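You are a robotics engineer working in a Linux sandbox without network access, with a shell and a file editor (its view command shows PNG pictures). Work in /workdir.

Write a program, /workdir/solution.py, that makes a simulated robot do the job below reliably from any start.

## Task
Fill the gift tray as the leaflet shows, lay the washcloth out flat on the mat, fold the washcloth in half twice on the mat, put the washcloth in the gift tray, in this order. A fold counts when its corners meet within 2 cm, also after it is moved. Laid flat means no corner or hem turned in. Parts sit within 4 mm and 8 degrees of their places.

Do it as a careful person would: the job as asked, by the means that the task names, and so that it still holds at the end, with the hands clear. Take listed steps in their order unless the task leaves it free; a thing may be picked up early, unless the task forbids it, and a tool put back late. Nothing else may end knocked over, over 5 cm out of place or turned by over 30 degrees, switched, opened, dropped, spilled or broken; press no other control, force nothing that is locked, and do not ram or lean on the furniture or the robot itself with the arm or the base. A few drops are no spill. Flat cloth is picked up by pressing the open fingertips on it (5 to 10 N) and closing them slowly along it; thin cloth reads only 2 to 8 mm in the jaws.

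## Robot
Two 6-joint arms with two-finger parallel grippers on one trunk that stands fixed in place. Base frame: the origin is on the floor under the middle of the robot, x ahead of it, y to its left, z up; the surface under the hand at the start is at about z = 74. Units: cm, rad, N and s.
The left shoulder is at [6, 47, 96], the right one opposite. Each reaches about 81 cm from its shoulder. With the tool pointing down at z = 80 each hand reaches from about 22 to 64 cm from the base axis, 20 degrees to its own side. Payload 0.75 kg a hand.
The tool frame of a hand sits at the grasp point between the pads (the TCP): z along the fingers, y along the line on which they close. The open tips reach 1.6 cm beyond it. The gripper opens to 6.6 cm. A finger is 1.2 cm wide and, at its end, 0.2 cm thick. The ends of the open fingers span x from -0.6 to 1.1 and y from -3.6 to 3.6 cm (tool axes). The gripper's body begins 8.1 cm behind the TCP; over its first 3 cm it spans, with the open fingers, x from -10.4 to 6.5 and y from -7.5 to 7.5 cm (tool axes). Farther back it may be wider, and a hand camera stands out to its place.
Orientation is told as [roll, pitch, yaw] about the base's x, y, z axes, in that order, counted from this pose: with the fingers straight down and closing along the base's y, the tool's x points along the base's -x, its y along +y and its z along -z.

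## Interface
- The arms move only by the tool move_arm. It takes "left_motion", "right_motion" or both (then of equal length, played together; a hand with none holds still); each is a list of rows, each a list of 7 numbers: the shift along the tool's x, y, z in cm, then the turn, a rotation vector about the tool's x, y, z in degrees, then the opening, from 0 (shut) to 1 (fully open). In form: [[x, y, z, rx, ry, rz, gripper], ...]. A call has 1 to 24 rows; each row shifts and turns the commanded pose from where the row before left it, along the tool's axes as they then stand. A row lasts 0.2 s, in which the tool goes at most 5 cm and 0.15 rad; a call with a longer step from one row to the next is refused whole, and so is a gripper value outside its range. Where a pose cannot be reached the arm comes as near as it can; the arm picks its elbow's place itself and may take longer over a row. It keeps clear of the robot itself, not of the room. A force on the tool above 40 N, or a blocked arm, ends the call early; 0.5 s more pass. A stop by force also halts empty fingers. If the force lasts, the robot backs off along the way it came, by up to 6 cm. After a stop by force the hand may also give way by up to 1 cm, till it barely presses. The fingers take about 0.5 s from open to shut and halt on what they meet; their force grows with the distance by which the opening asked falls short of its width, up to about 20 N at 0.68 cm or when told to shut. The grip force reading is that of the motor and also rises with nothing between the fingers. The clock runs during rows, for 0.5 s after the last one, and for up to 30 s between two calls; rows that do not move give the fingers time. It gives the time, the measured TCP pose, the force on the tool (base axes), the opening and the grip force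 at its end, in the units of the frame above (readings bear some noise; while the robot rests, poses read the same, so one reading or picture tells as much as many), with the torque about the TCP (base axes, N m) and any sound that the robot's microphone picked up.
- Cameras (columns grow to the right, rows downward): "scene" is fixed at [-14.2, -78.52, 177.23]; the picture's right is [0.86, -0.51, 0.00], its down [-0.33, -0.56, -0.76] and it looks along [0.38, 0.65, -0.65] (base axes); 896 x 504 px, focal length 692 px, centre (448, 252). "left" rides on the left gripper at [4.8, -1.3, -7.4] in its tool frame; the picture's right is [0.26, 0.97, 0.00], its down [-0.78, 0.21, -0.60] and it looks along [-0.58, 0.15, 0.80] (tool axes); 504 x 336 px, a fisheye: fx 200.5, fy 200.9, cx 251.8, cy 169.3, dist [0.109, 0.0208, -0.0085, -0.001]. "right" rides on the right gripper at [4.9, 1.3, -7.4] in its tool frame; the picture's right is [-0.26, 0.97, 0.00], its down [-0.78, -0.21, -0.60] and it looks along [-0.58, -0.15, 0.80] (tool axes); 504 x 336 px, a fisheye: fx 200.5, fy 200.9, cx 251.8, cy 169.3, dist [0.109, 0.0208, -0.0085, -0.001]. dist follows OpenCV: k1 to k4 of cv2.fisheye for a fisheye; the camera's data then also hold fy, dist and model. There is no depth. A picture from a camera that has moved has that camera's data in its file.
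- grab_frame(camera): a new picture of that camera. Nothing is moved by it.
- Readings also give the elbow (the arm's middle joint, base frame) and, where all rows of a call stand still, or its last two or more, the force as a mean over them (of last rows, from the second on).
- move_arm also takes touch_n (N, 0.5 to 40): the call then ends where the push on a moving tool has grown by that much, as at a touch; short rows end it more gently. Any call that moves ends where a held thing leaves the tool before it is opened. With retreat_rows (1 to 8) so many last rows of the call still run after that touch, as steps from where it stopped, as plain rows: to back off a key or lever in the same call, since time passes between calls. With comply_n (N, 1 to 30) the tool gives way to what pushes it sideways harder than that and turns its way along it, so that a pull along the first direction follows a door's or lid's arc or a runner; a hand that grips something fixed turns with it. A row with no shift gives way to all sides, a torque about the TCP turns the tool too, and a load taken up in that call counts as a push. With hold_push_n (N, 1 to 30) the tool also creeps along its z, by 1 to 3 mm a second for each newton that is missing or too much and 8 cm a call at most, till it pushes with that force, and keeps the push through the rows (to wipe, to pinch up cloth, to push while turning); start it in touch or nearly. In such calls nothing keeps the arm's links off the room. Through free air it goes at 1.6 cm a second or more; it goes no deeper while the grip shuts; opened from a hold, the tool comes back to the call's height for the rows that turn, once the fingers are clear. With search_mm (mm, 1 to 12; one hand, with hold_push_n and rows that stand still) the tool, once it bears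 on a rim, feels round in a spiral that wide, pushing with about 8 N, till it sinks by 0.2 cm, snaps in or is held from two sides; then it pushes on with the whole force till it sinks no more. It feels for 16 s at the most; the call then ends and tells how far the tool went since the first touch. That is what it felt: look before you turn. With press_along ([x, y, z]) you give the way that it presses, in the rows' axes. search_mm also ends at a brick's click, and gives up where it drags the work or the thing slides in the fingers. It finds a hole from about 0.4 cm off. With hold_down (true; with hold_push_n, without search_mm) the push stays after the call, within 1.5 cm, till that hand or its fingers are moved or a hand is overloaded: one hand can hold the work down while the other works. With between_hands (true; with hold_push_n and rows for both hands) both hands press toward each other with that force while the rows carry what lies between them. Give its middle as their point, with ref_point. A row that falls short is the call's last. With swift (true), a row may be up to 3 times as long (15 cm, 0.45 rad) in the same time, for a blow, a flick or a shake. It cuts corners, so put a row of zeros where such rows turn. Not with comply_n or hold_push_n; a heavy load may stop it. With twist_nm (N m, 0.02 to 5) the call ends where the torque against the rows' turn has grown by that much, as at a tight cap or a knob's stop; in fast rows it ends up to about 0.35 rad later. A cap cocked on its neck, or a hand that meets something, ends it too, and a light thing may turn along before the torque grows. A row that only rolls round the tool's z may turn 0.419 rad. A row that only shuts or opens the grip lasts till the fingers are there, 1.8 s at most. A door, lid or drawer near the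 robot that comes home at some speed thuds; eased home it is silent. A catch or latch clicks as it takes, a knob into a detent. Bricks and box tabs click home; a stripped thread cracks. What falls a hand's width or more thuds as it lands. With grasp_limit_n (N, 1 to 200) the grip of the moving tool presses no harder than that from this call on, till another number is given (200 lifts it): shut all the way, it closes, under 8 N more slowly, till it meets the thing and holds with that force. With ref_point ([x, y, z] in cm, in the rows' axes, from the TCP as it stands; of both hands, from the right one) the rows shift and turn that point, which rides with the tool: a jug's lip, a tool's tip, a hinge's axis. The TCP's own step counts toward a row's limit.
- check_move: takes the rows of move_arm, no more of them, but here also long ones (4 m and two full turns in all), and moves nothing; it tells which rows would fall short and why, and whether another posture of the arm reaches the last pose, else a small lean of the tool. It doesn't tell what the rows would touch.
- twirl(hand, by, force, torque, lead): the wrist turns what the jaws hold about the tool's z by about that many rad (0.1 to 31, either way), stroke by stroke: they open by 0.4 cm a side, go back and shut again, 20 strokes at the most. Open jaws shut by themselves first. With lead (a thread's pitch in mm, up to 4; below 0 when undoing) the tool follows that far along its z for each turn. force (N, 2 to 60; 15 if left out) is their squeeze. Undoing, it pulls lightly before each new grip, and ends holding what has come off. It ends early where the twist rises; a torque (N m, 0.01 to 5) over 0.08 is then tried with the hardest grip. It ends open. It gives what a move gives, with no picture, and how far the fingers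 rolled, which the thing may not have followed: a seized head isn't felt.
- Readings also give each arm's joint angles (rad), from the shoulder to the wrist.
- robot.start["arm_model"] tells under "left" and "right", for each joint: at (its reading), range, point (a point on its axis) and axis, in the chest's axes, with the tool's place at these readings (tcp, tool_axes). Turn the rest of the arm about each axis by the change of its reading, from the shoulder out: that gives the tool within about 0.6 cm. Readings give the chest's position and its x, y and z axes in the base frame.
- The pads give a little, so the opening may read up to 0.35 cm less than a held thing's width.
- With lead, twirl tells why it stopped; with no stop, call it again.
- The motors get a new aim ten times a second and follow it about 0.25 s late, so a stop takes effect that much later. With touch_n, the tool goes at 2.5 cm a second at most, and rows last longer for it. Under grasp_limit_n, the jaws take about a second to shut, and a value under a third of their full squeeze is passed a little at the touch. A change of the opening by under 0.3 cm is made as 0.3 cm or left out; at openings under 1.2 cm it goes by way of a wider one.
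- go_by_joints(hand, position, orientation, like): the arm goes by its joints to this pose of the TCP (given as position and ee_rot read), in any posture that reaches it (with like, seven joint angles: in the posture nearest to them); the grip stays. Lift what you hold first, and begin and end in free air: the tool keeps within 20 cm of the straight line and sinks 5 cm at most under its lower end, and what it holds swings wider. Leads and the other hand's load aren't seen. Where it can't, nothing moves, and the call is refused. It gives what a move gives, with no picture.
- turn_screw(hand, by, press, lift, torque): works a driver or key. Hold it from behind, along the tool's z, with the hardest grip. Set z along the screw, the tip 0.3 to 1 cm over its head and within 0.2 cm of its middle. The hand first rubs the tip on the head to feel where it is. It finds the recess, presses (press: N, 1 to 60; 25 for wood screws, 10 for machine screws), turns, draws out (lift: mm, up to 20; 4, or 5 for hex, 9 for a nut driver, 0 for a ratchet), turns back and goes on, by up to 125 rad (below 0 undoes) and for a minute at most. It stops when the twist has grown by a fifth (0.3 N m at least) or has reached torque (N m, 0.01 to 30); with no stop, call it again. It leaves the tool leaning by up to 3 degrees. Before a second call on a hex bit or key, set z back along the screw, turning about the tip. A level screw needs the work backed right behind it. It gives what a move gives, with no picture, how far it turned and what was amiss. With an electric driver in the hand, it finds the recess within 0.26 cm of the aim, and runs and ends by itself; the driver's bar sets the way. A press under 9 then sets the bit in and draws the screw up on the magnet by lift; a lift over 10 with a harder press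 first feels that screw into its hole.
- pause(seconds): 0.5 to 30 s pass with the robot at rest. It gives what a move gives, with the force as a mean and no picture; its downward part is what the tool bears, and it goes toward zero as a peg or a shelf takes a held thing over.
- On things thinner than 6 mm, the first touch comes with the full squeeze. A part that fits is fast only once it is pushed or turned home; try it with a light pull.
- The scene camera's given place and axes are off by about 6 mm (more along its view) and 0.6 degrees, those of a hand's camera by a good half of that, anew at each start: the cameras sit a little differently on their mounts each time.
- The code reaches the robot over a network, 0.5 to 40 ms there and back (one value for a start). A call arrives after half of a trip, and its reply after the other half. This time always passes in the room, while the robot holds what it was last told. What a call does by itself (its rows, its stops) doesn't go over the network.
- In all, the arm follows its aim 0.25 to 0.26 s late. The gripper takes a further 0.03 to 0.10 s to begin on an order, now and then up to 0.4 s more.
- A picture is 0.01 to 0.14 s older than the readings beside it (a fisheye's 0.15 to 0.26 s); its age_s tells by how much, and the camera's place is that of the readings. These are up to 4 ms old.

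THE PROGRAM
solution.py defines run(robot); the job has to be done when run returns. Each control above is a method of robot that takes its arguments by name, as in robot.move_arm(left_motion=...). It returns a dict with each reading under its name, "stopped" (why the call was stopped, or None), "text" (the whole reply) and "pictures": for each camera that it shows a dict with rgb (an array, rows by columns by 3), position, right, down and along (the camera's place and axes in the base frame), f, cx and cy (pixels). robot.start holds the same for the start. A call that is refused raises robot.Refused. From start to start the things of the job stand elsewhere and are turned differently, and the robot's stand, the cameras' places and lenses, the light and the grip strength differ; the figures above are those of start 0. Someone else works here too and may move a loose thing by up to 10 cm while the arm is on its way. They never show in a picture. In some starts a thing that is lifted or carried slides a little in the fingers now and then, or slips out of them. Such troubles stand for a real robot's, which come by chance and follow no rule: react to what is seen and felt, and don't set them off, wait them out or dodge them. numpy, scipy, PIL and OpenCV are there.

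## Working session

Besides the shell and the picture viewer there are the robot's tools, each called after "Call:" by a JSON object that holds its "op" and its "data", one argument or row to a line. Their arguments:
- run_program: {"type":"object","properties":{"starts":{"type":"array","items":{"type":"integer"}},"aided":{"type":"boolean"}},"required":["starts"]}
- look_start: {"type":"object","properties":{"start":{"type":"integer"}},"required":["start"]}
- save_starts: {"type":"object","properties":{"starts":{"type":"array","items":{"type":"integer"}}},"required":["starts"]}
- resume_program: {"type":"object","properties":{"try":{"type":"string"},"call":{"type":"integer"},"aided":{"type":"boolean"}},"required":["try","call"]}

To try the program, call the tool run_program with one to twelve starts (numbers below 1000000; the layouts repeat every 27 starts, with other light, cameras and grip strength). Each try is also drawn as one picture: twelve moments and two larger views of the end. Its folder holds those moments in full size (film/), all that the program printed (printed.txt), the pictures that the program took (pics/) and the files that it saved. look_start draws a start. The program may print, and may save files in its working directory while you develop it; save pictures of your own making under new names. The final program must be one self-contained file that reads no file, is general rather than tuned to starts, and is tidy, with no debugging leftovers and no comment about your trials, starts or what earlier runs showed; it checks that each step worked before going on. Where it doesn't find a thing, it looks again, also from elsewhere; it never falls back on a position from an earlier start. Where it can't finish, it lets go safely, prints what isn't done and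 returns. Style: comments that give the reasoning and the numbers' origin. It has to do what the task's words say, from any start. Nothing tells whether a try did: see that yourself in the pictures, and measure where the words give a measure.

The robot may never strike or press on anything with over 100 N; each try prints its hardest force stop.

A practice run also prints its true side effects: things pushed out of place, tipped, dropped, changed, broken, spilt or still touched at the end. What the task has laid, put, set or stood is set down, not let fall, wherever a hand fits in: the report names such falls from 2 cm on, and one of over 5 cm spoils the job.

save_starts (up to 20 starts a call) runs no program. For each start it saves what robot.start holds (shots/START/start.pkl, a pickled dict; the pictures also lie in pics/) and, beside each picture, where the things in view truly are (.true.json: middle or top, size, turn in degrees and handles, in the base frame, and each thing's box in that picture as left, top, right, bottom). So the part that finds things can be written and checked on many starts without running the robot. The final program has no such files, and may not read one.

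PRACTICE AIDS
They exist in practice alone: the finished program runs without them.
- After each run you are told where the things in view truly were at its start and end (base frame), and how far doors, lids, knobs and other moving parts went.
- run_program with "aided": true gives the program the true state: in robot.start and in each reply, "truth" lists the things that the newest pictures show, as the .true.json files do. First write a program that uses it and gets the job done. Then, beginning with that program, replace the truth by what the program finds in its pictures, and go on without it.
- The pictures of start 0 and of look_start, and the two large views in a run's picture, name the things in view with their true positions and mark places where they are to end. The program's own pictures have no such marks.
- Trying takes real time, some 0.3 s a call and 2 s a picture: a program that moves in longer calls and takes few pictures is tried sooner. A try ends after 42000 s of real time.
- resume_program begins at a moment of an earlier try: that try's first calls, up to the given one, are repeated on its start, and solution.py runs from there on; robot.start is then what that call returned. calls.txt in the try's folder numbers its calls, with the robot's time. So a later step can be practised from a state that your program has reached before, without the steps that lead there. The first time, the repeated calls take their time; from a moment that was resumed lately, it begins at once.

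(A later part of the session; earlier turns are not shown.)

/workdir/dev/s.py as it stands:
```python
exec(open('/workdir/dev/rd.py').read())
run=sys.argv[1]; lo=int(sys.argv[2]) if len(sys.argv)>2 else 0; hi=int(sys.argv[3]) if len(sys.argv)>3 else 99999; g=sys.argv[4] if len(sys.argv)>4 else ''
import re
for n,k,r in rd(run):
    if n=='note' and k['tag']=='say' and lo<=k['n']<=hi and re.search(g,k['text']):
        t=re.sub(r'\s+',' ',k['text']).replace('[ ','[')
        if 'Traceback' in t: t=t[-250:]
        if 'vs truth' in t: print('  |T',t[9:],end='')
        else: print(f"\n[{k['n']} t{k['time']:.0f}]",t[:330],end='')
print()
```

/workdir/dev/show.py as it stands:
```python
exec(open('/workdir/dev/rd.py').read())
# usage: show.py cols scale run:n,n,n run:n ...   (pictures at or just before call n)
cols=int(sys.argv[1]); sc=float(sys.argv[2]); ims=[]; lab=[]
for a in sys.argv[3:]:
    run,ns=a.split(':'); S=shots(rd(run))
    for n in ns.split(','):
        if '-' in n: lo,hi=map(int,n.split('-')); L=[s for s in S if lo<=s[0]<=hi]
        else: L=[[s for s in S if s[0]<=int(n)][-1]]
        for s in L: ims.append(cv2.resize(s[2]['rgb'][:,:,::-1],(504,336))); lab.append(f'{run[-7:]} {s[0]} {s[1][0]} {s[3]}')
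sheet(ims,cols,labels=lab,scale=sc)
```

```bash
cd /workdir; cat > dev/cl.sh <<'EOF'
#!/bin/bash
# compact cloth log: cl.sh RUN lo hi
python3 /workdir/dev/s.py $1 ${2:-0} ${3:-9999} 'TRUTH (seen|FLAT)|pair|one hand|LOST|FOLD|TEST|CARRY|STOP|SHORT|^pinch' | sed -E 's/\[\[.*//; s/ off \[[^]]*\] F \[[^]]*\]//g; s/ cost [0-9.]+//g; s/ lean 0//g; s/TRUTH //; s/(\.[0-9])[0-9]+ /\1 /g; s/(\.[0-9])[0-9]+\]/\1]/g; s/(stray [0-9]+\.[0-9])[0-9]+/\1/' | awk '/seen|TEST|FLAT/{printf "\n%s",$0;next}{sub(/^\[[0-9]+ t[0-9]+\] /,""); printf " | %s",$0}'; echo
EOF
chmod +x dev/cl.sh; sed -i 's/(\\.\[0-9\])\[0-9\]+ \/\\1 \/g; /([0-9][0-9]\\.[0-9])[0-9]+ \/\\1 \/g; /' dev/cl.sh; for r in 43 51 46 40; do echo "== $r"; dev/cl.sh 014_start$r; done
```

```text
== 43
 | 
[42 t46] seen 0.33  | pair 0.0 | one hand left [50.0 22.8 ] 0.65 | pinch left w 0.34
[63 t78] seen 0.71  | pair 0.88 [49.6 15.6] sq 0.22 [45.7 -13.1] sq 0.04 | pinch left w 0.34 | pinch right w 0.28
[89 t112] seen 0.79  | pair 1.76 [58.3 11.1] sq 0.76 [30.0 2.7 ] sq 0.57 | pinch left w 0.28 lean 12 | pinch right w 0.25
[118 t152] seen 1.0  | pair 2.32 [27.6 13.2] sq 0.79 [26.4 -15.7] sq 0.65 | pinch left w 0.59 | pinch right w 0.31 lean 12
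[147 t193] seen 0.95  | pair 2.38 [31.4 12.5] sq 0.67 [26.3 -16.2] sq 0.91 | pinch left w 0.43 | pinch right w 0.25 lean 6
[176 t233] seen 1.0  | pair 2.28 [29.7 14.2] sq 0.65 [28. -14.7] sq 0.73 | pinch left w 0.4 | pinch right w 0.4
[200 t269] seen 0.99  | pair 1.7 [26.7 -15.2] sq 0.90 [56.3 -17.0] sq 0.56 | pinch left w 0.34 lean 24 | pinch right w 0.28
[224 t304] seen 0.99  | one hand right [36.0 -13.5] 0.0 | LOST the cloth's tip is no longer where it was
[236 t319] seen 0.99  | one hand left [39.8 15.4] 0.0 | LOST the cloth's tip is no longer where it was
[248 t333] seen 0.99  | one hand right [43.9 -14.6] 0.0 | LOST the cloth's tip is no longer where it was
[260 t346] seen 0.99  | one hand left [31.2 8.0] 0.0 | LOST the cloth's tip is no longer where it was
[272 t360] seen 0.99  | one hand left [29.8 0.2] 0.0 | LOST the cloth's tip is no longer where it was
[284 t374] seen 0.99  | one hand right [51.9 -14.9] 0.0 | LOST the cloth's tip is no longer where it was
[296 t388] seen 0.99  | one hand right [29.6 -0.3] 0.0 | LOST the cloth's tip is no longer where it was
[309 t406] seen 0.99  | one hand left [61.5 10.7] 0.0 | pinch left w 0.0 lean 24 | LOST the left hand missed the cloth
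[323 t424] seen 0.99  | one hand left [34.2 16.7] 0.0 | pinch left w 0.4 lean 6
== 51
 | 
[59 t72] seen 0.26  | pair 0.0 | one hand left [64.6 41.6 ] 0.93 | LOST the cloth's tip is no longer where it was
[69 t88] seen 0.26  | pair 0.0 | one hand left [49.2 40.5] 0.96 | pinch left w 0.21
[85 t114] seen 0.42  | pair 1.37 [27.3 3.5] sq 0.98 [34.7 -16.7] sq 0.86 | pinch left w 0.26 | pinch right w 0.39
[109 t148] seen 0.75  | pair 1.7 [61.3 17.2] sq 0.60 [31.8 17.4] sq 0.83 | pinch left w 0.26 lean 12 | LOST the cloth's tip is out of reach
[126 t168] seen 0.77  | pair 1.73 [61.7 19.0] sq 0.62 [33.1 18.2] sq 0.92 | pinch left w 0.29 lean 12 | LOST the cloth's tip is out of reach
[143 t189] seen 0.79  | pair 1.81 [61.6 21.2] sq 0.73 [33.2 18.7] sq 0.83 | pinch left w 0.26 lean 6 | LOST the cloth's tip is out of reach
[160 t210] seen 0.79  | pair 1.66 [32.7 18.8] sq 0.83 [42.1 -6.1 ] sq 0.81 | pinch left w 0.44 | pinch right w 0.26
[189 t251] seen 1.0 
[189 t251] FLAT 1.0  | pinch left w 0.34 right w 0.39
[204 t275] seen 0.51  | FOLD1 gaps [0.91 1.2] sides [29.1 15.4 29.5 15.3] stray 0.5
[204 t275] TEST fold2 4.0 1.8 | pinch left w 0.7 | LOST the pinch did not take both layers
[218 t299] seen 0.5 
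[218 t299] TEST fold2 5.0 0.4 | pinch left w 0.81 | LOST the pinch did not take both layers
[232 t318] seen 0.46 
[232 t318] TEST fold2 4.0 0.8 | pinch left w 0.73 | LOST the pinch did not take both layers
[246 t337] seen 0.46 
[246 t337] TEST fold2 6.4 0.8 | pinch left w 0.86 | FOLD2 gaps [1.34 1.4 2. 4.55 4.59 5.9] sides [17.3 15.6 16.1 15.6 ] stray 1.1
[269 t378] seen 0.27  | one hand right [37.9 -6.3] 0.0 | pinch right w 0.39
[290 t409] seen 0.33  | pair 1.22 [28.9 21.1] sq 0.30 [33.9 -4.6] sq 0.70 | pinch left w 0.42 | STOP stopped in row 4 (left hand): the held thing left the tool; the commanded pose is now the measured one | LOST a hand was stopped on its way
[304 t427] seen 0.34  | pair 1.22 [28.3 20.8] sq 0.25 [33.8 -4.7] sq 0.84 | pinch left w 0.0 | LOST the left hand missed the cloth
[317 t442] seen 0.34  | pair 1.05 [28.2 20.4] sq 0.20 [33.9 -4.6] sq 0.79 | pinch left w 0.65 | pinch right w 0.47
== 46
 | 
[57 t66] seen 0.31  | pair 1.03 [55.6 20.7] sq 0.68 [38. 3.8] sq 0.66 | pinch left w 0.5 | pinch right w 0.84 lean 12
[85 t105] seen 0.52  | pair 1.59 [33.6 -16.5] sq 0.76 [56.6 -35.2] sq 0.65 | pinch left w 0.0 lean 36 | LOST the left hand missed the cloth
[98 t121] seen 0.53  | pair 1.15 [33.4 -17.7] sq 0.45 [56.7 -35.1] sq 0.58 | pinch left w 0.39 lean 42 | pinch right w 0.53
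[124 t160] seen 0.95  | pair 2.3 [28.3 -9.1] sq 0.67 [33.6 -38.1] sq 0.76 | pinch left w 0.31 lean 12 | pinch right w 0.28
[153 t199] seen 1.0 
[153 t199] FLAT 1.0  | pinch left w 0.39 lean 18 right w 0.39
[168 t224] seen 0.5  | FOLD1 gaps [0.73 0.8] sides [29.3 15.3 29.6 15.4] stray 0.5
[168 t224] TEST fold2 4.0 0.8 | pinch right w 0.81 | LOST the pinch did not take both layers
[182 t248] seen 0.48 
[182 t248] TEST fold2 6.4 0.8 | pinch right w 0.87 | FOLD2 gaps [1.14 1.45 1.52 4.06 4.74 5.2] sides [15.1 15.3 16.1 16.0] stray 0.9
[206 t283] seen 0.26  | one hand right [32.7 -20.3] 0.0 | LOST the cloth's tip is no longer where it was
[216 t299] seen 0.26  | one hand right [44.8 -31.9] 0.0 | pinch right w 0.45
[232 t325] seen 0.29  | pair 0.7 [47.2 5.0] sq 0.34 [28.0 -4.6 ] sq 0.83 | pinch left w 0.39 lean 6 | pinch right w 0.45
[258 t362] seen 0.44  | pair 1.01 [39.3 -9.2] sq 0.67 [57.2 -33.1] sq 0.80 | pinch left w 0.34 lean 36 | pinch right w 0.39
[284 t397] seen 0.4  | pair 0.95 [57.0 -2.4] sq 0.70 [44.4 -26.6 ] sq 0.65 | LOST the cloth's tip is out of reach
[292 t404] seen 0.4  | pair 1.02 [37.2 -13.8] sq 0.58 [53.5 -33.1] sq 0.85 | pinch left w 0.34 lean 30 | pinch right w 0.56
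[319 t439] seen 0.3  | pair 0.0 | one hand right [57.1 -3.7] 0.86 | pinch right w 0.28 lean 42
== 40
 | 
[59 t72] seen 0.31  | pair 0.0 | one hand left [58.3 40.9] 0.89 | pinch left w 0.46
[76 t104] seen 0.54  | pair 0.0 | one hand right [32.7 -22.4] 0.74 | pinch right w 0.46
[97 t138] seen 0.59  | pair 1.62 [29.6 18.9] sq 0.87 [26.0 -5.3] sq 0.89 | pinch left w 0.43 | pinch right w 0.22 lean 18 | STOP stopped in row 4 (right hand): the held thing left the tool; the commanded pose is now the measured one | LOST a hand was stopped on its way
[122 t168] seen 0.63  | pair 1.9 [24.5 -4.4] sq 0.80 [52.4 -8.7] sq 0.52 | pinch left w 0.38 | pinch right w 0.27 lean 6
[151 t212] seen 0.97  | pair 1.9 [26.6 -10.9] sq 0.77 [56.1 -13.5] sq 0.70 | pinch left w 0.24 lean 12 | pinch right w 0.32
[181 t255] seen 1.0 
[181 t255] FLAT 1.0  | pinch left w 0.38 right w 0.38
[196 t280] seen 0.51  | FOLD1 gaps [1.2 1.6] sides [29.2 15.5 30. 15.3] stray 0.5
[196 t280] TEST fold2 6.4 0.8 | pinch left w 0.84 | FOLD2 gaps [0.81 1.75 2.41 4.08 4.61 4.9] sides [16.7 15.4 15.8 16.2] stray 1.1
[215 t315] TEST carry 0.3 4.0 0.8 | pinch right w 0.73 | LOST the pinch did not take all layers | CARRY gaps [0.79 1.79 2.39 4.19 4.59 4.6] sides [16.4 15.0 15.9 16.6] stray 0.8
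[230 t333] TEST carry 3.0 5.0 1.2 | pinch right w 1.16 | CARRY gaps [1.05 1.14 1.47 1.71 2.22 2.5] sides [14.8 15.4 14.7 16.0] stray 1.0
[248 t368] TEST carry 1.0 5.0 0.8 | pinch right w 0.89 | CARRY gaps [1.34 1.4 1.63 2.32 2.44 3.3] sides [15.2 14.7 15.2 16.9] stray 1.1
[266 t397] TEST carry 2.0 6.4 0.8 | pinch right w 1.05 | CARRY gaps [1.32 1.34 2.12 2.2 2.54 3.5] sides [16.1 14.5 15.3 16.5] stray 0.9
[284 t426] TEST carry 0.3 4.0 0.8 | pinch right w 0.78 | LOST the pinch did not take all layers | CARRY gaps [1.3 1.42 1.99 2.15 2.35 3.5] sides [16.1 14.0 15.6 16.7] stray 1.0
[299 t446] TEST carry 3.0 5.0 1.2 | pinch right w 1.62 | CARRY gaps [1.19 1.71 2.04 2.32 3.05 4.0] sides [16.3 14.2 16.2 16.5] stray 1.2
[317 t478] TEST carry 1.0 5.0 0.8 | pinch right w 0.68 | LOST the pinch did not take all layers | CARRY gaps [1.22 1.81 2.2 2.27 3.51 4.3] sides [16.4 14.0 16.4 16.3] stray 1.0
[332 t496] TEST carry 2.0 6.4 0.8 | pinch right w 0.89
```

```bash
cd /workdir; for a in "29 138 160" "47 268 360" "46 168 206" "40 196 300" "51 204 268"; do set -- $a; echo "== $1"; python3 dev/s.py 014_start$1 $2 $3 'TRUTH (fold|before|released|carried|miss)|TEST|widths' | cut -c1-170; done
```

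```text
== 29

[138 t198] TRUTH fold1 0.51 [[29.4, 14.5, 74.5], [28.4, 14.6, 74.6], [28.2, -14.4, 75.1], [29.2, -14.4, 74.5]]
[138 t198] TEST fold2 4.0 0.8
[148 t217] TRUTH before release 0.28 [[30.0, 1.2, 74.9], [29.6, 1.7, 75.3], [27.4, -4.3, 74.5], [29.9, 0.4, 74.5]]
[148 t217]  widths [0.79]
[150 t220] TRUTH released 0.29 [[29.9, 1.5, 74.9], [29.5, 2.0, 75.3], [27.3, -4.0, 74.5], [29.8, 0.7, 74.5]]
[157 t231] TRUTH fold2 0.29 [[29.9, 1.5, 74.9], [29.5, 2.0, 75.3], [27.3, -4.0, 74.5], [29.8, 0.7, 74.5]]
== 47

[268 t371] TRUTH fold1 0.51 [[29.1, 14.4, 74.5], [30.4, -14.8, 74.5], [29.3, -15.1, 74.6], [28.5, 13.9, 75.8]]
[268 t371] TEST fold2 6.4 1.8
[278 t390] TRUTH before release 0.25 [[28.9, 0.0, 74.5], [30.3, -1.6, 74.6], [28.2, -3.6, 74.8], [29.0, -0.2, 76.0]]
[278 t390]  widths [1.18]
[280 t393] TRUTH released 0.28 [[28.9, 0.3, 74.5], [30.2, -1.4, 74.6], [28.2, -3.4, 74.7], [28.8, 0.0, 75.9]]
[286 t399] TRUTH fold2 0.28 [[28.9, 0.3, 74.5], [30.2, -1.4, 74.6], [28.2, -3.4, 74.7], [28.8, 0.0, 75.9]]
[286 t399] TEST carry 0.3 4.0 0.8
[293 t408] TRUTH before release 0.28 [[28.8, -0.3, 74.5], [30.2, -1.9, 74.6], [28.2, -4.0, 74.8], [28.5, -0.8, 76.0]]
[293 t408]  widths [0.0]
[295 t412] TRUTH released 0.29 [[28.8, 1.0, 74.5], [30.1, -0.6, 74.6], [28.1, -2.7, 74.8], [28.5, 0.5, 76.0]]
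[301 t418] TRUTH carried 0.29 [[28.8, 1.0, 74.5], [30.1, -0.6, 74.6], [28.1, -2.7, 74.8], [28.5, 0.5, 76.0]]
[301 t418] TEST carry 3.0 5.0 1.2
[311 t437] TRUTH before release 0.24 [[30.9, -1.1, 75.4], [31.2, -2.9, 75.2], [30.7, -1.2, 74.9], [30.1, -2.3, 76.9]]
[311 t437]  widths [1.04]
[313 t440] TRUTH released 0.26 [[30.8, -1.0, 75.3], [31.1, -2.8, 75.1], [30.7, -1.1, 74.8], [30.0, -2.1, 76.8]]
[319 t446] TRUTH carried 0.26 [[30.8, -1.0, 75.3], [31.1, -2.8, 75.1], [30.7, -1.1, 74.8], [30.0, -2.1, 76.8]]
[319 t446] TEST carry 1.0 5.0 0.8
[329 t466] TRUTH before release 0.24 [[30.5, -1.0, 75.6], [31.4, -1.9, 75.1], [30.9, -0.2, 75.1], [29.5, -2.2, 76.9]]
[329 t466]  widths [1.0]
[331 t469] TRUTH released 0.25 [[30.5, -0.9, 75.6], [31.4, -1.8, 75.1], [30.9, -0.1, 75.1], [29.4, -2.2, 76.8]]
[337 t475] TRUTH carried 0.25 [[30.5, -0.9, 75.6], [31.4, -1.8, 75.1], [30.9, -0.1, 75.1], [29.4, -2.2, 76.8]]
[337 t475] TEST carry 2.0 6.4 0.8
[347 t495] TRUTH before release 0.23 [[29.5, -2.8, 75.2], [31.9, -3.1, 75.1], [29.9, -1.0, 75.1], [28.6, -4.2, 76.5]]
[347 t495]  widths [1.04]
[349 t499] TRUTH released 0.26 [[29.5, -2.7, 75.2], [31.9, -3.0, 75.1], [29.8, -0.9, 75.1], [28.6, -4.5, 76.4]]
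[355 t505] TRUTH carried 0.26 [[29.5, -2.7, 75.2], [31.9, -3.0, 75.1], [29.8, -0.9, 75.1], [28.6, -4.5, 76.4]]
[355 t505] TEST carry 0.3 4.0 0.8
== 46

[168 t224] TRUTH fold1 0.5 [[29.1, -3.7, 74.8], [29.0, -32.5, 75.1], [29.6, -32.7, 74.5], [29.7, -3.4, 74.5]]
[168 t224] TEST fold2 4.0 0.8
[176 t240] TRUTH before release 0.44 [[28.9, -4.7, 74.8], [29.1, -31.0, 75.1], [29.7, -31.3, 74.5], [29.5, -4.4, 74.5]]
[176 t240]  widths [0.81]
[178 t244] TRUTH released 0.48 [[28.9, -3.6, 74.8], [29.1, -32.1, 75.2], [29.6, -32.3, 74.5], [29.5, -3.3, 74.5]]
[182 t248] TRUTH miss 0.48 [[28.9, -3.6, 74.8], [29.1, -32.1, 75.2], [29.6, -32.3, 74.5], [29.5, -3.3, 74.5]]
[182 t248] TEST fold2 6.4 0.8
[192 t267] TRUTH before release 0.23 [[27.8, -22.5, 76.2], [29.8, -26.3, 74.5], [29.0, -22.7, 75.2], [28.6, -21.5, 75.3]]
[192 t267]  widths [0.84]
[194 t270] TRUTH released 0.26 [[27.7, -21.9, 75.6], [29.9, -26.0, 74.5], [28.9, -22.0, 74.8], [28.6, -20.9, 74.9]]
[200 t277] TRUTH fold2 0.26 [[27.7, -21.9, 75.6], [29.9, -26.0, 74.5], [28.9, -22.0, 74.8], [28.6, -20.9, 74.9]]
== 40

[196 t280] TRUTH fold1 0.51 [[29.7, 15.0, 74.7], [30.4, -14.4, 74.5], [29.2, -14.2, 74.5], [28.7, 14.9, 76.0]]
[196 t280] TEST fold2 6.4 0.8
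[206 t301] TRUTH before release 0.24 [[30.6, 3.4, 75.1], [30.7, 2.8, 74.7], [28.6, -0.5, 75.3], [29.9, 4.6, 76.4]]
[206 t301]  widths [0.81]
[208 t304] TRUTH released 0.27 [[30.6, 4.0, 75.1], [30.7, 3.3, 74.7], [28.5, -0.0, 75.2], [29.6, 4.7, 76.4]]
[215 t315] TRUTH fold2 0.27 [[30.6, 4.0, 75.1], [30.7, 3.3, 74.7], [28.5, -0.0, 75.2], [29.6, 4.7, 76.4]]
[215 t315] TEST carry 0.3 4.0 0.8
[222 t324] TRUTH before release 0.26 [[31.1, 3.2, 75.2], [31.2, 2.7, 74.7], [28.9, -0.6, 75.3], [30.0, 3.5, 76.7]]
[222 t324]  widths [0.73]
[224 t327] TRUTH released 0.27 [[31.2, 3.8, 75.2], [31.3, 3.2, 74.7], [28.9, -0.1, 75.2], [30.1, 4.1, 76.6]]
[230 t333] TRUTH carried 0.27 [[31.2, 3.8, 75.2], [31.3, 3.2, 74.7], [28.9, -0.1, 75.2], [30.1, 4.1, 76.6]]
[230 t333] TEST carry 3.0 5.0 1.2
[240 t354] TRUTH before release 0.22 [[29.0, 1.6, 75.8], [28.3, 0.2, 75.6], [28.2, 1.2, 75.4], [29.3, 2.5, 77.3]]
[240 t354]  widths [0.92]
[242 t361] TRUTH released 0.24 [[29.0, 1.7, 75.8], [28.2, 0.2, 75.6], [28.1, 1.2, 75.3], [28.8, 2.1, 77.2]]
[248 t368] TRUTH carried 0.24 [[29.0, 1.7, 75.8], [28.2, 0.2, 75.6], [28.1, 1.2, 75.3], [28.8, 2.1, 77.2]]
[248 t368] TEST carry 1.0 5.0 0.8
[258 t387] TRUTH before release 0.26 [[32.3, 4.6, 76.1], [31.0, 5.1, 76.2], [30.1, 4.4, 75.0], [32.8, 3.8, 77.1]]
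[258 t387]  widths [0.76]
[260 t390] TRUTH released 0.27 [[32.4, 5.0, 76.0], [31.1, 5.5, 76.1], [30.2, 4.8, 75.0], [32.8, 4.2, 77.0]]
[266 t397] TRUTH carried 0.27 [[32.4, 5.0, 76.0], [31.1, 5.5, 76.1], [30.2, 4.8, 75.0], [32.8, 4.2, 77.0]]
[266 t397] TEST carry 2.0 6.4 0.8
[276 t417] TRUTH before release 0.24 [[30.6, 1.4, 75.9], [29.5, 2.2, 75.9], [30.3, 4.1, 75.7], [31.4, 0.9, 77.0]]
[276 t417]  widths [0.97]
[278 t420] TRUTH released 0.27 [[30.6, 1.7, 75.9], [29.4, 2.4, 75.9], [30.3, 4.3, 75.6], [30.8, 1.0, 77.0]]
[284 t426] TRUTH carried 0.27 [[30.6, 1.7, 75.9], [29.4, 2.4, 75.9], [30.3, 4.3, 75.6], [30.8, 1.0, 77.0]]
[284 t426] TEST carry 0.3 4.0 0.8
[291 t435] TRUTH before release 0.25 [[30.8, 1.1, 75.9], [29.6, 1.8, 75.9], [30.4, 3.7, 75.6], [30.9, 0.2, 77.2]]
[291 t435]  widths [0.78]
[293 t440] TRUTH released 0.27 [[30.8, 1.8, 75.9], [29.6, 2.4, 75.9], [30.4, 4.2, 75.6], [30.8, 0.9, 77.0]]
[299 t446] TRUTH carried 0.27 [[30.8, 1.8, 75.9], [29.6, 2.4, 75.9], [30.4, 4.2, 75.6], [30.8, 0.9, 77.0]]
[299 t446] TEST carry 3.0 5.0 1.2
== 51

[204 t275] TRUTH fold1 0.51 [[33.0, -8.2, 74.5], [31.9, -8.0, 75.1], [32.7, 20.9, 74.6], [33.6, 20.8, 74.5]]
[204 t275] TEST fold2 4.0 1.8
[212 t291] TRUTH before release 0.46 [[33.3, -7.9, 74.5], [32.2, -7.7, 75.1], [33.1, 18.7, 74.7], [33.9, 18.6, 74.5]]
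[212 t291]  widths [0.7]
[214 t294] TRUTH released 0.5 [[33.3, -9.2, 74.5], [32.2, -9.0, 75.1], [33.0, 19.8, 74.7], [33.9, 19.6, 74.5]]
[218 t299] TRUTH miss 0.5 [[33.3, -9.2, 74.5], [32.2, -9.0, 75.1], [33.0, 19.8, 74.7], [33.9, 19.6, 74.5]]
[218 t299] TEST fold2 5.0 0.4
[226 t310] TRUTH before release 0.43 [[34.1, -7.7, 74.5], [32.9, -7.6, 75.1], [33.6, 17.3, 74.7], [34.4, 17.2, 74.5]]
[226 t310]  widths [0.81]
[228 t314] TRUTH released 0.46 [[34.5, -9.0, 74.5], [33.4, -9.0, 75.0], [33.9, 18.5, 74.7], [34.7, 18.4, 74.5]]
[232 t318] TRUTH miss 0.46 [[34.5, -9.0, 74.5], [33.4, -9.0, 75.0], [33.9, 18.5, 74.7], [34.7, 18.4, 74.5]]
[232 t318] TEST fold2 4.0 0.8
[240 t329] TRUTH before release 0.41 [[34.8, -8.0, 74.5], [33.7, -7.9, 75.1], [34.4, 16.8, 74.8], [35.1, 16.8, 74.5]]
[240 t329]  widths [0.73]
[242 t333] TRUTH released 0.46 [[34.9, -9.2, 74.5], [33.8, -9.2, 75.1], [34.9, 18.3, 74.7], [35.6, 18.3, 74.5]]
[246 t337] TRUTH miss 0.46 [[34.9, -9.2, 74.5], [33.8, -9.2, 75.1], [34.9, 18.3, 74.7], [35.6, 18.3, 74.5]]
[246 t337] TEST fold2 6.4 0.8
[256 t356] TRUTH before release 0.24 [[35.4, 9.0, 74.5], [34.5, 4.5, 74.5], [34.3, 9.1, 75.1], [35.6, 10.4, 74.5]]
[256 t356]  widths [0.83]
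[258 t364] TRUTH released 0.27 [[35.3, 9.4, 74.5], [34.4, 4.9, 74.5], [34.1, 9.4, 75.1], [35.4, 10.8, 74.5]]
[265 t374] TRUTH fold2 0.27 [[35.3, 9.4, 74.5], [34.4, 4.9, 74.5], [34.1, 9.4, 75.1], [35.4, 10.8, 74.5]]
```

```bash
cd /workdir; python3 dev/show.py 5 0.75 014_start29:138-160 014_start47:270-320 014_start40:198-250
```

```text
(no output)
```

View /workdir/dev/v.png

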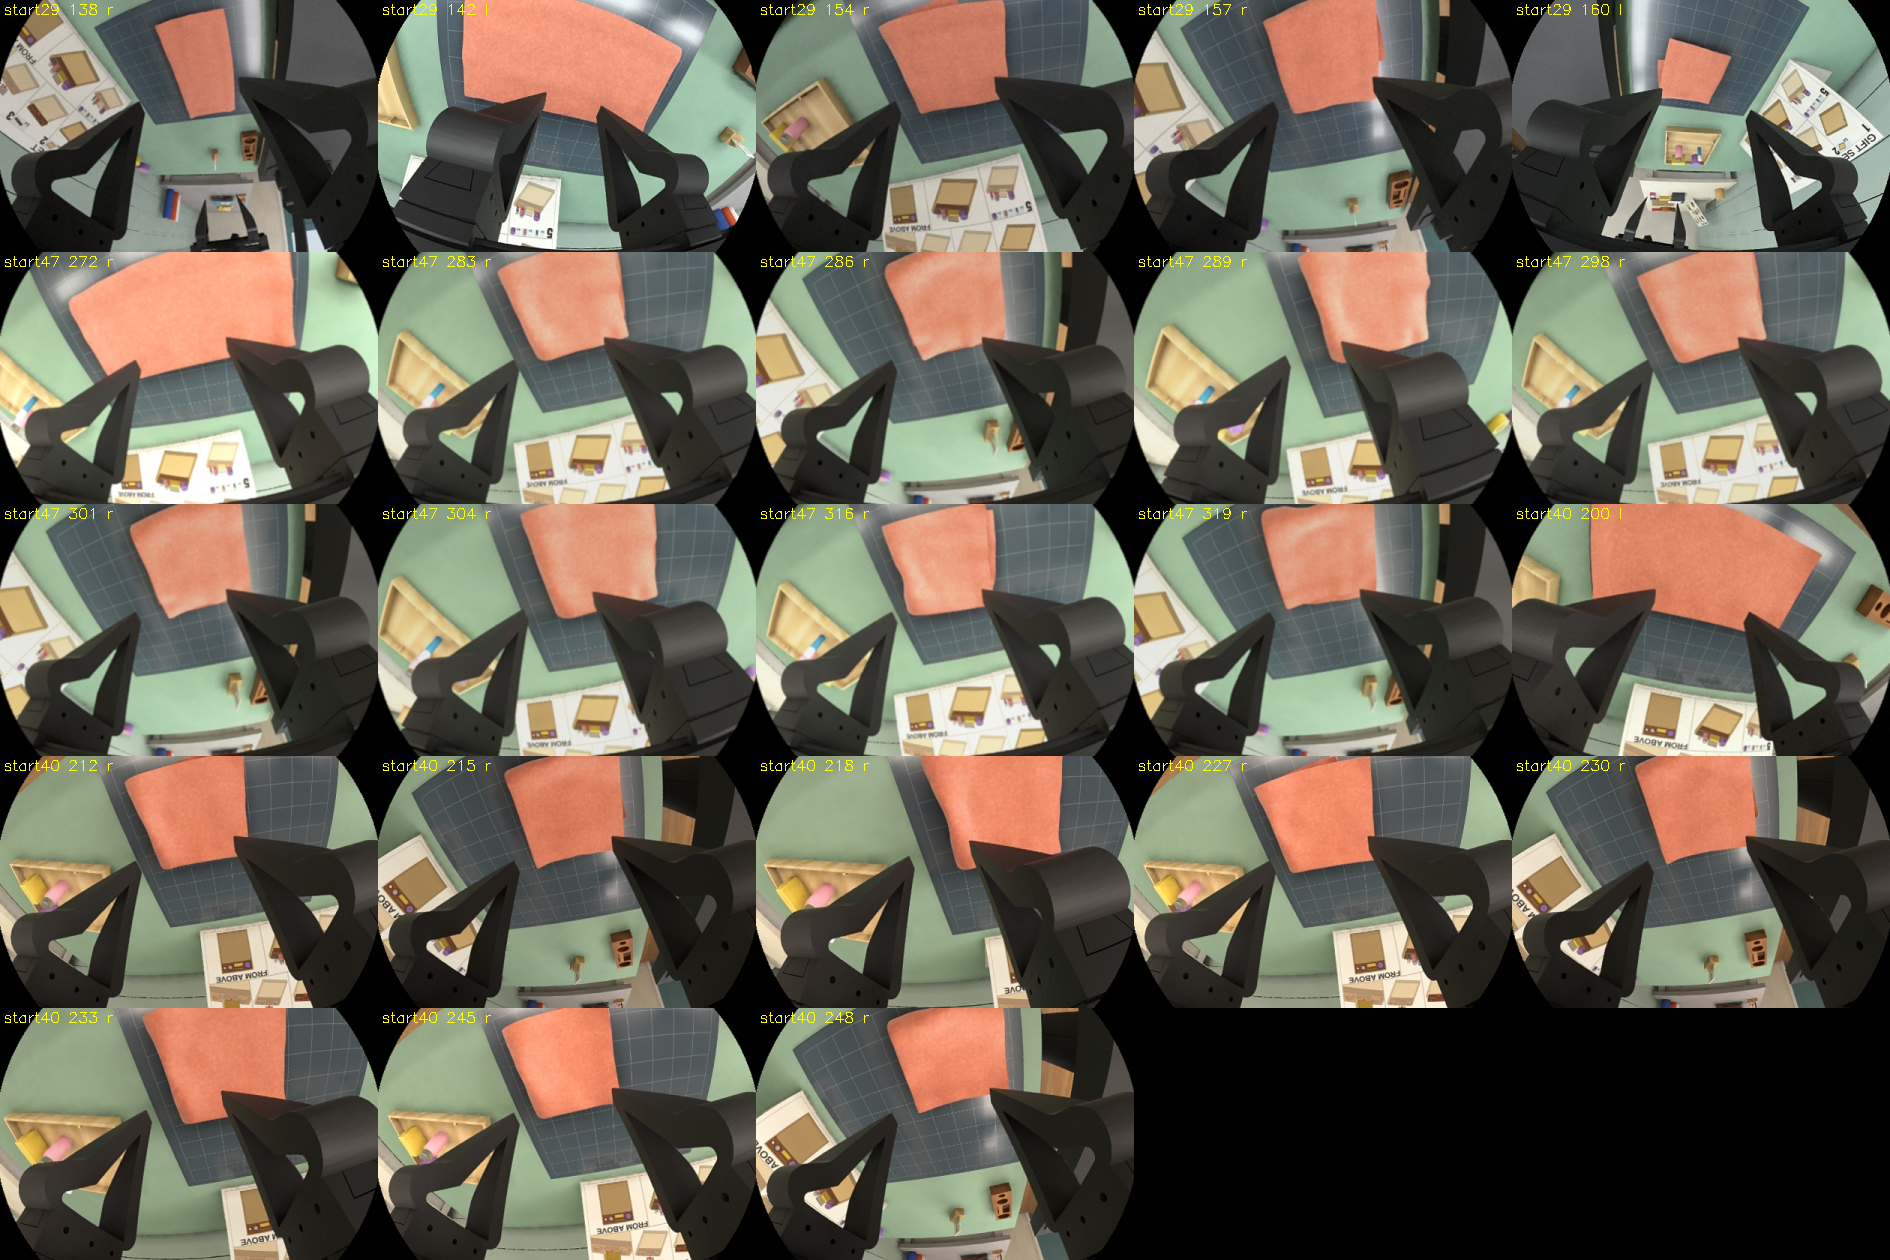

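```bash
cd /workdir; ls; ls src dev runs | head -120; wc -l src/*.py dev/*.py
```

```text
dev
pics
runs
shots
solution.py
src
start0
dev:
build.sh
cal1.py
cal2.pkl
cal2.py
cal3.py
cl.sh
col.pkl
col.py
e2.py
e3.py
e4.py
e5.py
e6.py
e7.py
e8.py
explib.py
fing.py
geo.py
jt.py
lay.py
lay2.py
log.py
m0.png
m12.png
m18.png
m24.png
m6.png
meas.py
mock.py
mont.py
mv.py
ov.py
rd.py
s.py
sheet.py
show.py
sw.py
t_ask.py
t_balm.py
t_cal.py
t_find.py
t_mat.py
t_mock5.py
t_mock7.py
t_mock8.py
t_out.py
t_plan.py
t_refit.py
t_stock.py
truth.py
tt.py
v.png
v1.png
xc.py

runs:
003_start0
004_start15
004_start16
004_start2
005_start0
005_start3
006_start1
006_start13
006_start16
006_start18
006_start2
006_start20
006_start22
006_start26
007_start1
007_start13
007_start16
007_start18
007_start2
007_start20
007_start22
007_start24
007_start26
007_start4
008_start3
008_start7
009_start1
009_start12
009_start2
009_start7
010_start54
010_start57
010_start60
010_start66
010_start72
010_start73
010_start74
010_start78
012_start127
012_start128
012_start131
012_start132
012_start57
012_start81
012_start87
012_start92
012_start93
012_start94
012_start98
012_start99
013_start135
013_start141
013_start146
013_start147
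013_start152
013_start153
013_start154
013_start158
013_start57
014_start141
014_start146
014_start29
014_start40
   441 src/a_core.py
   338 src/b_view.py
    97 src/c_shapes.py
   184 src/d_things.py
   491 src/e_bench.py
   310 src/f_tray.py
   101 src/g_outline.py
   333 src/h_spread.py
   124 src/i_fold.py
    50 dev/cal1.py
    17 dev/cal2.py
    23 dev/cal3.py
    33 dev/col.py
    41 dev/e2.py
    32 dev/e3.py
   100 dev/e4.py
   115 dev/e5.py
    32 dev/e6.py
     8 dev/e7.py
    74 dev/e8.py
    48 dev/explib.py
    33 dev/fing.py
    69 dev/geo.py
    18 dev/jt.py
    30 dev/lay.py
    16 dev/lay2.py
    41 dev/log.py
    33 dev/meas.py
    30 dev/mock.py
    10 dev/mont.py
    14 dev/mv.py
    13 dev/ov.py
    57 dev/rd.py
    10 dev/s.py
    13 dev/sheet.py
    10 dev/show.py
    19 dev/sw.py
    31 dev/t_ask.py
    14 dev/t_balm.py
    10 dev/t_cal.py
    12 dev/t_find.py
    16 dev/t_mat.py
    17 dev/t_mock5.py
    52 dev/t_mock7.py
    42 dev/t_mock8.py
    14 dev/t_out.py
    25 dev/t_plan.py
    24 dev/t_refit.py
    14 dev/t_stock.py
     8 dev/truth.py
     9 dev/tt.py
    42 dev/xc.py
  3738 total
```

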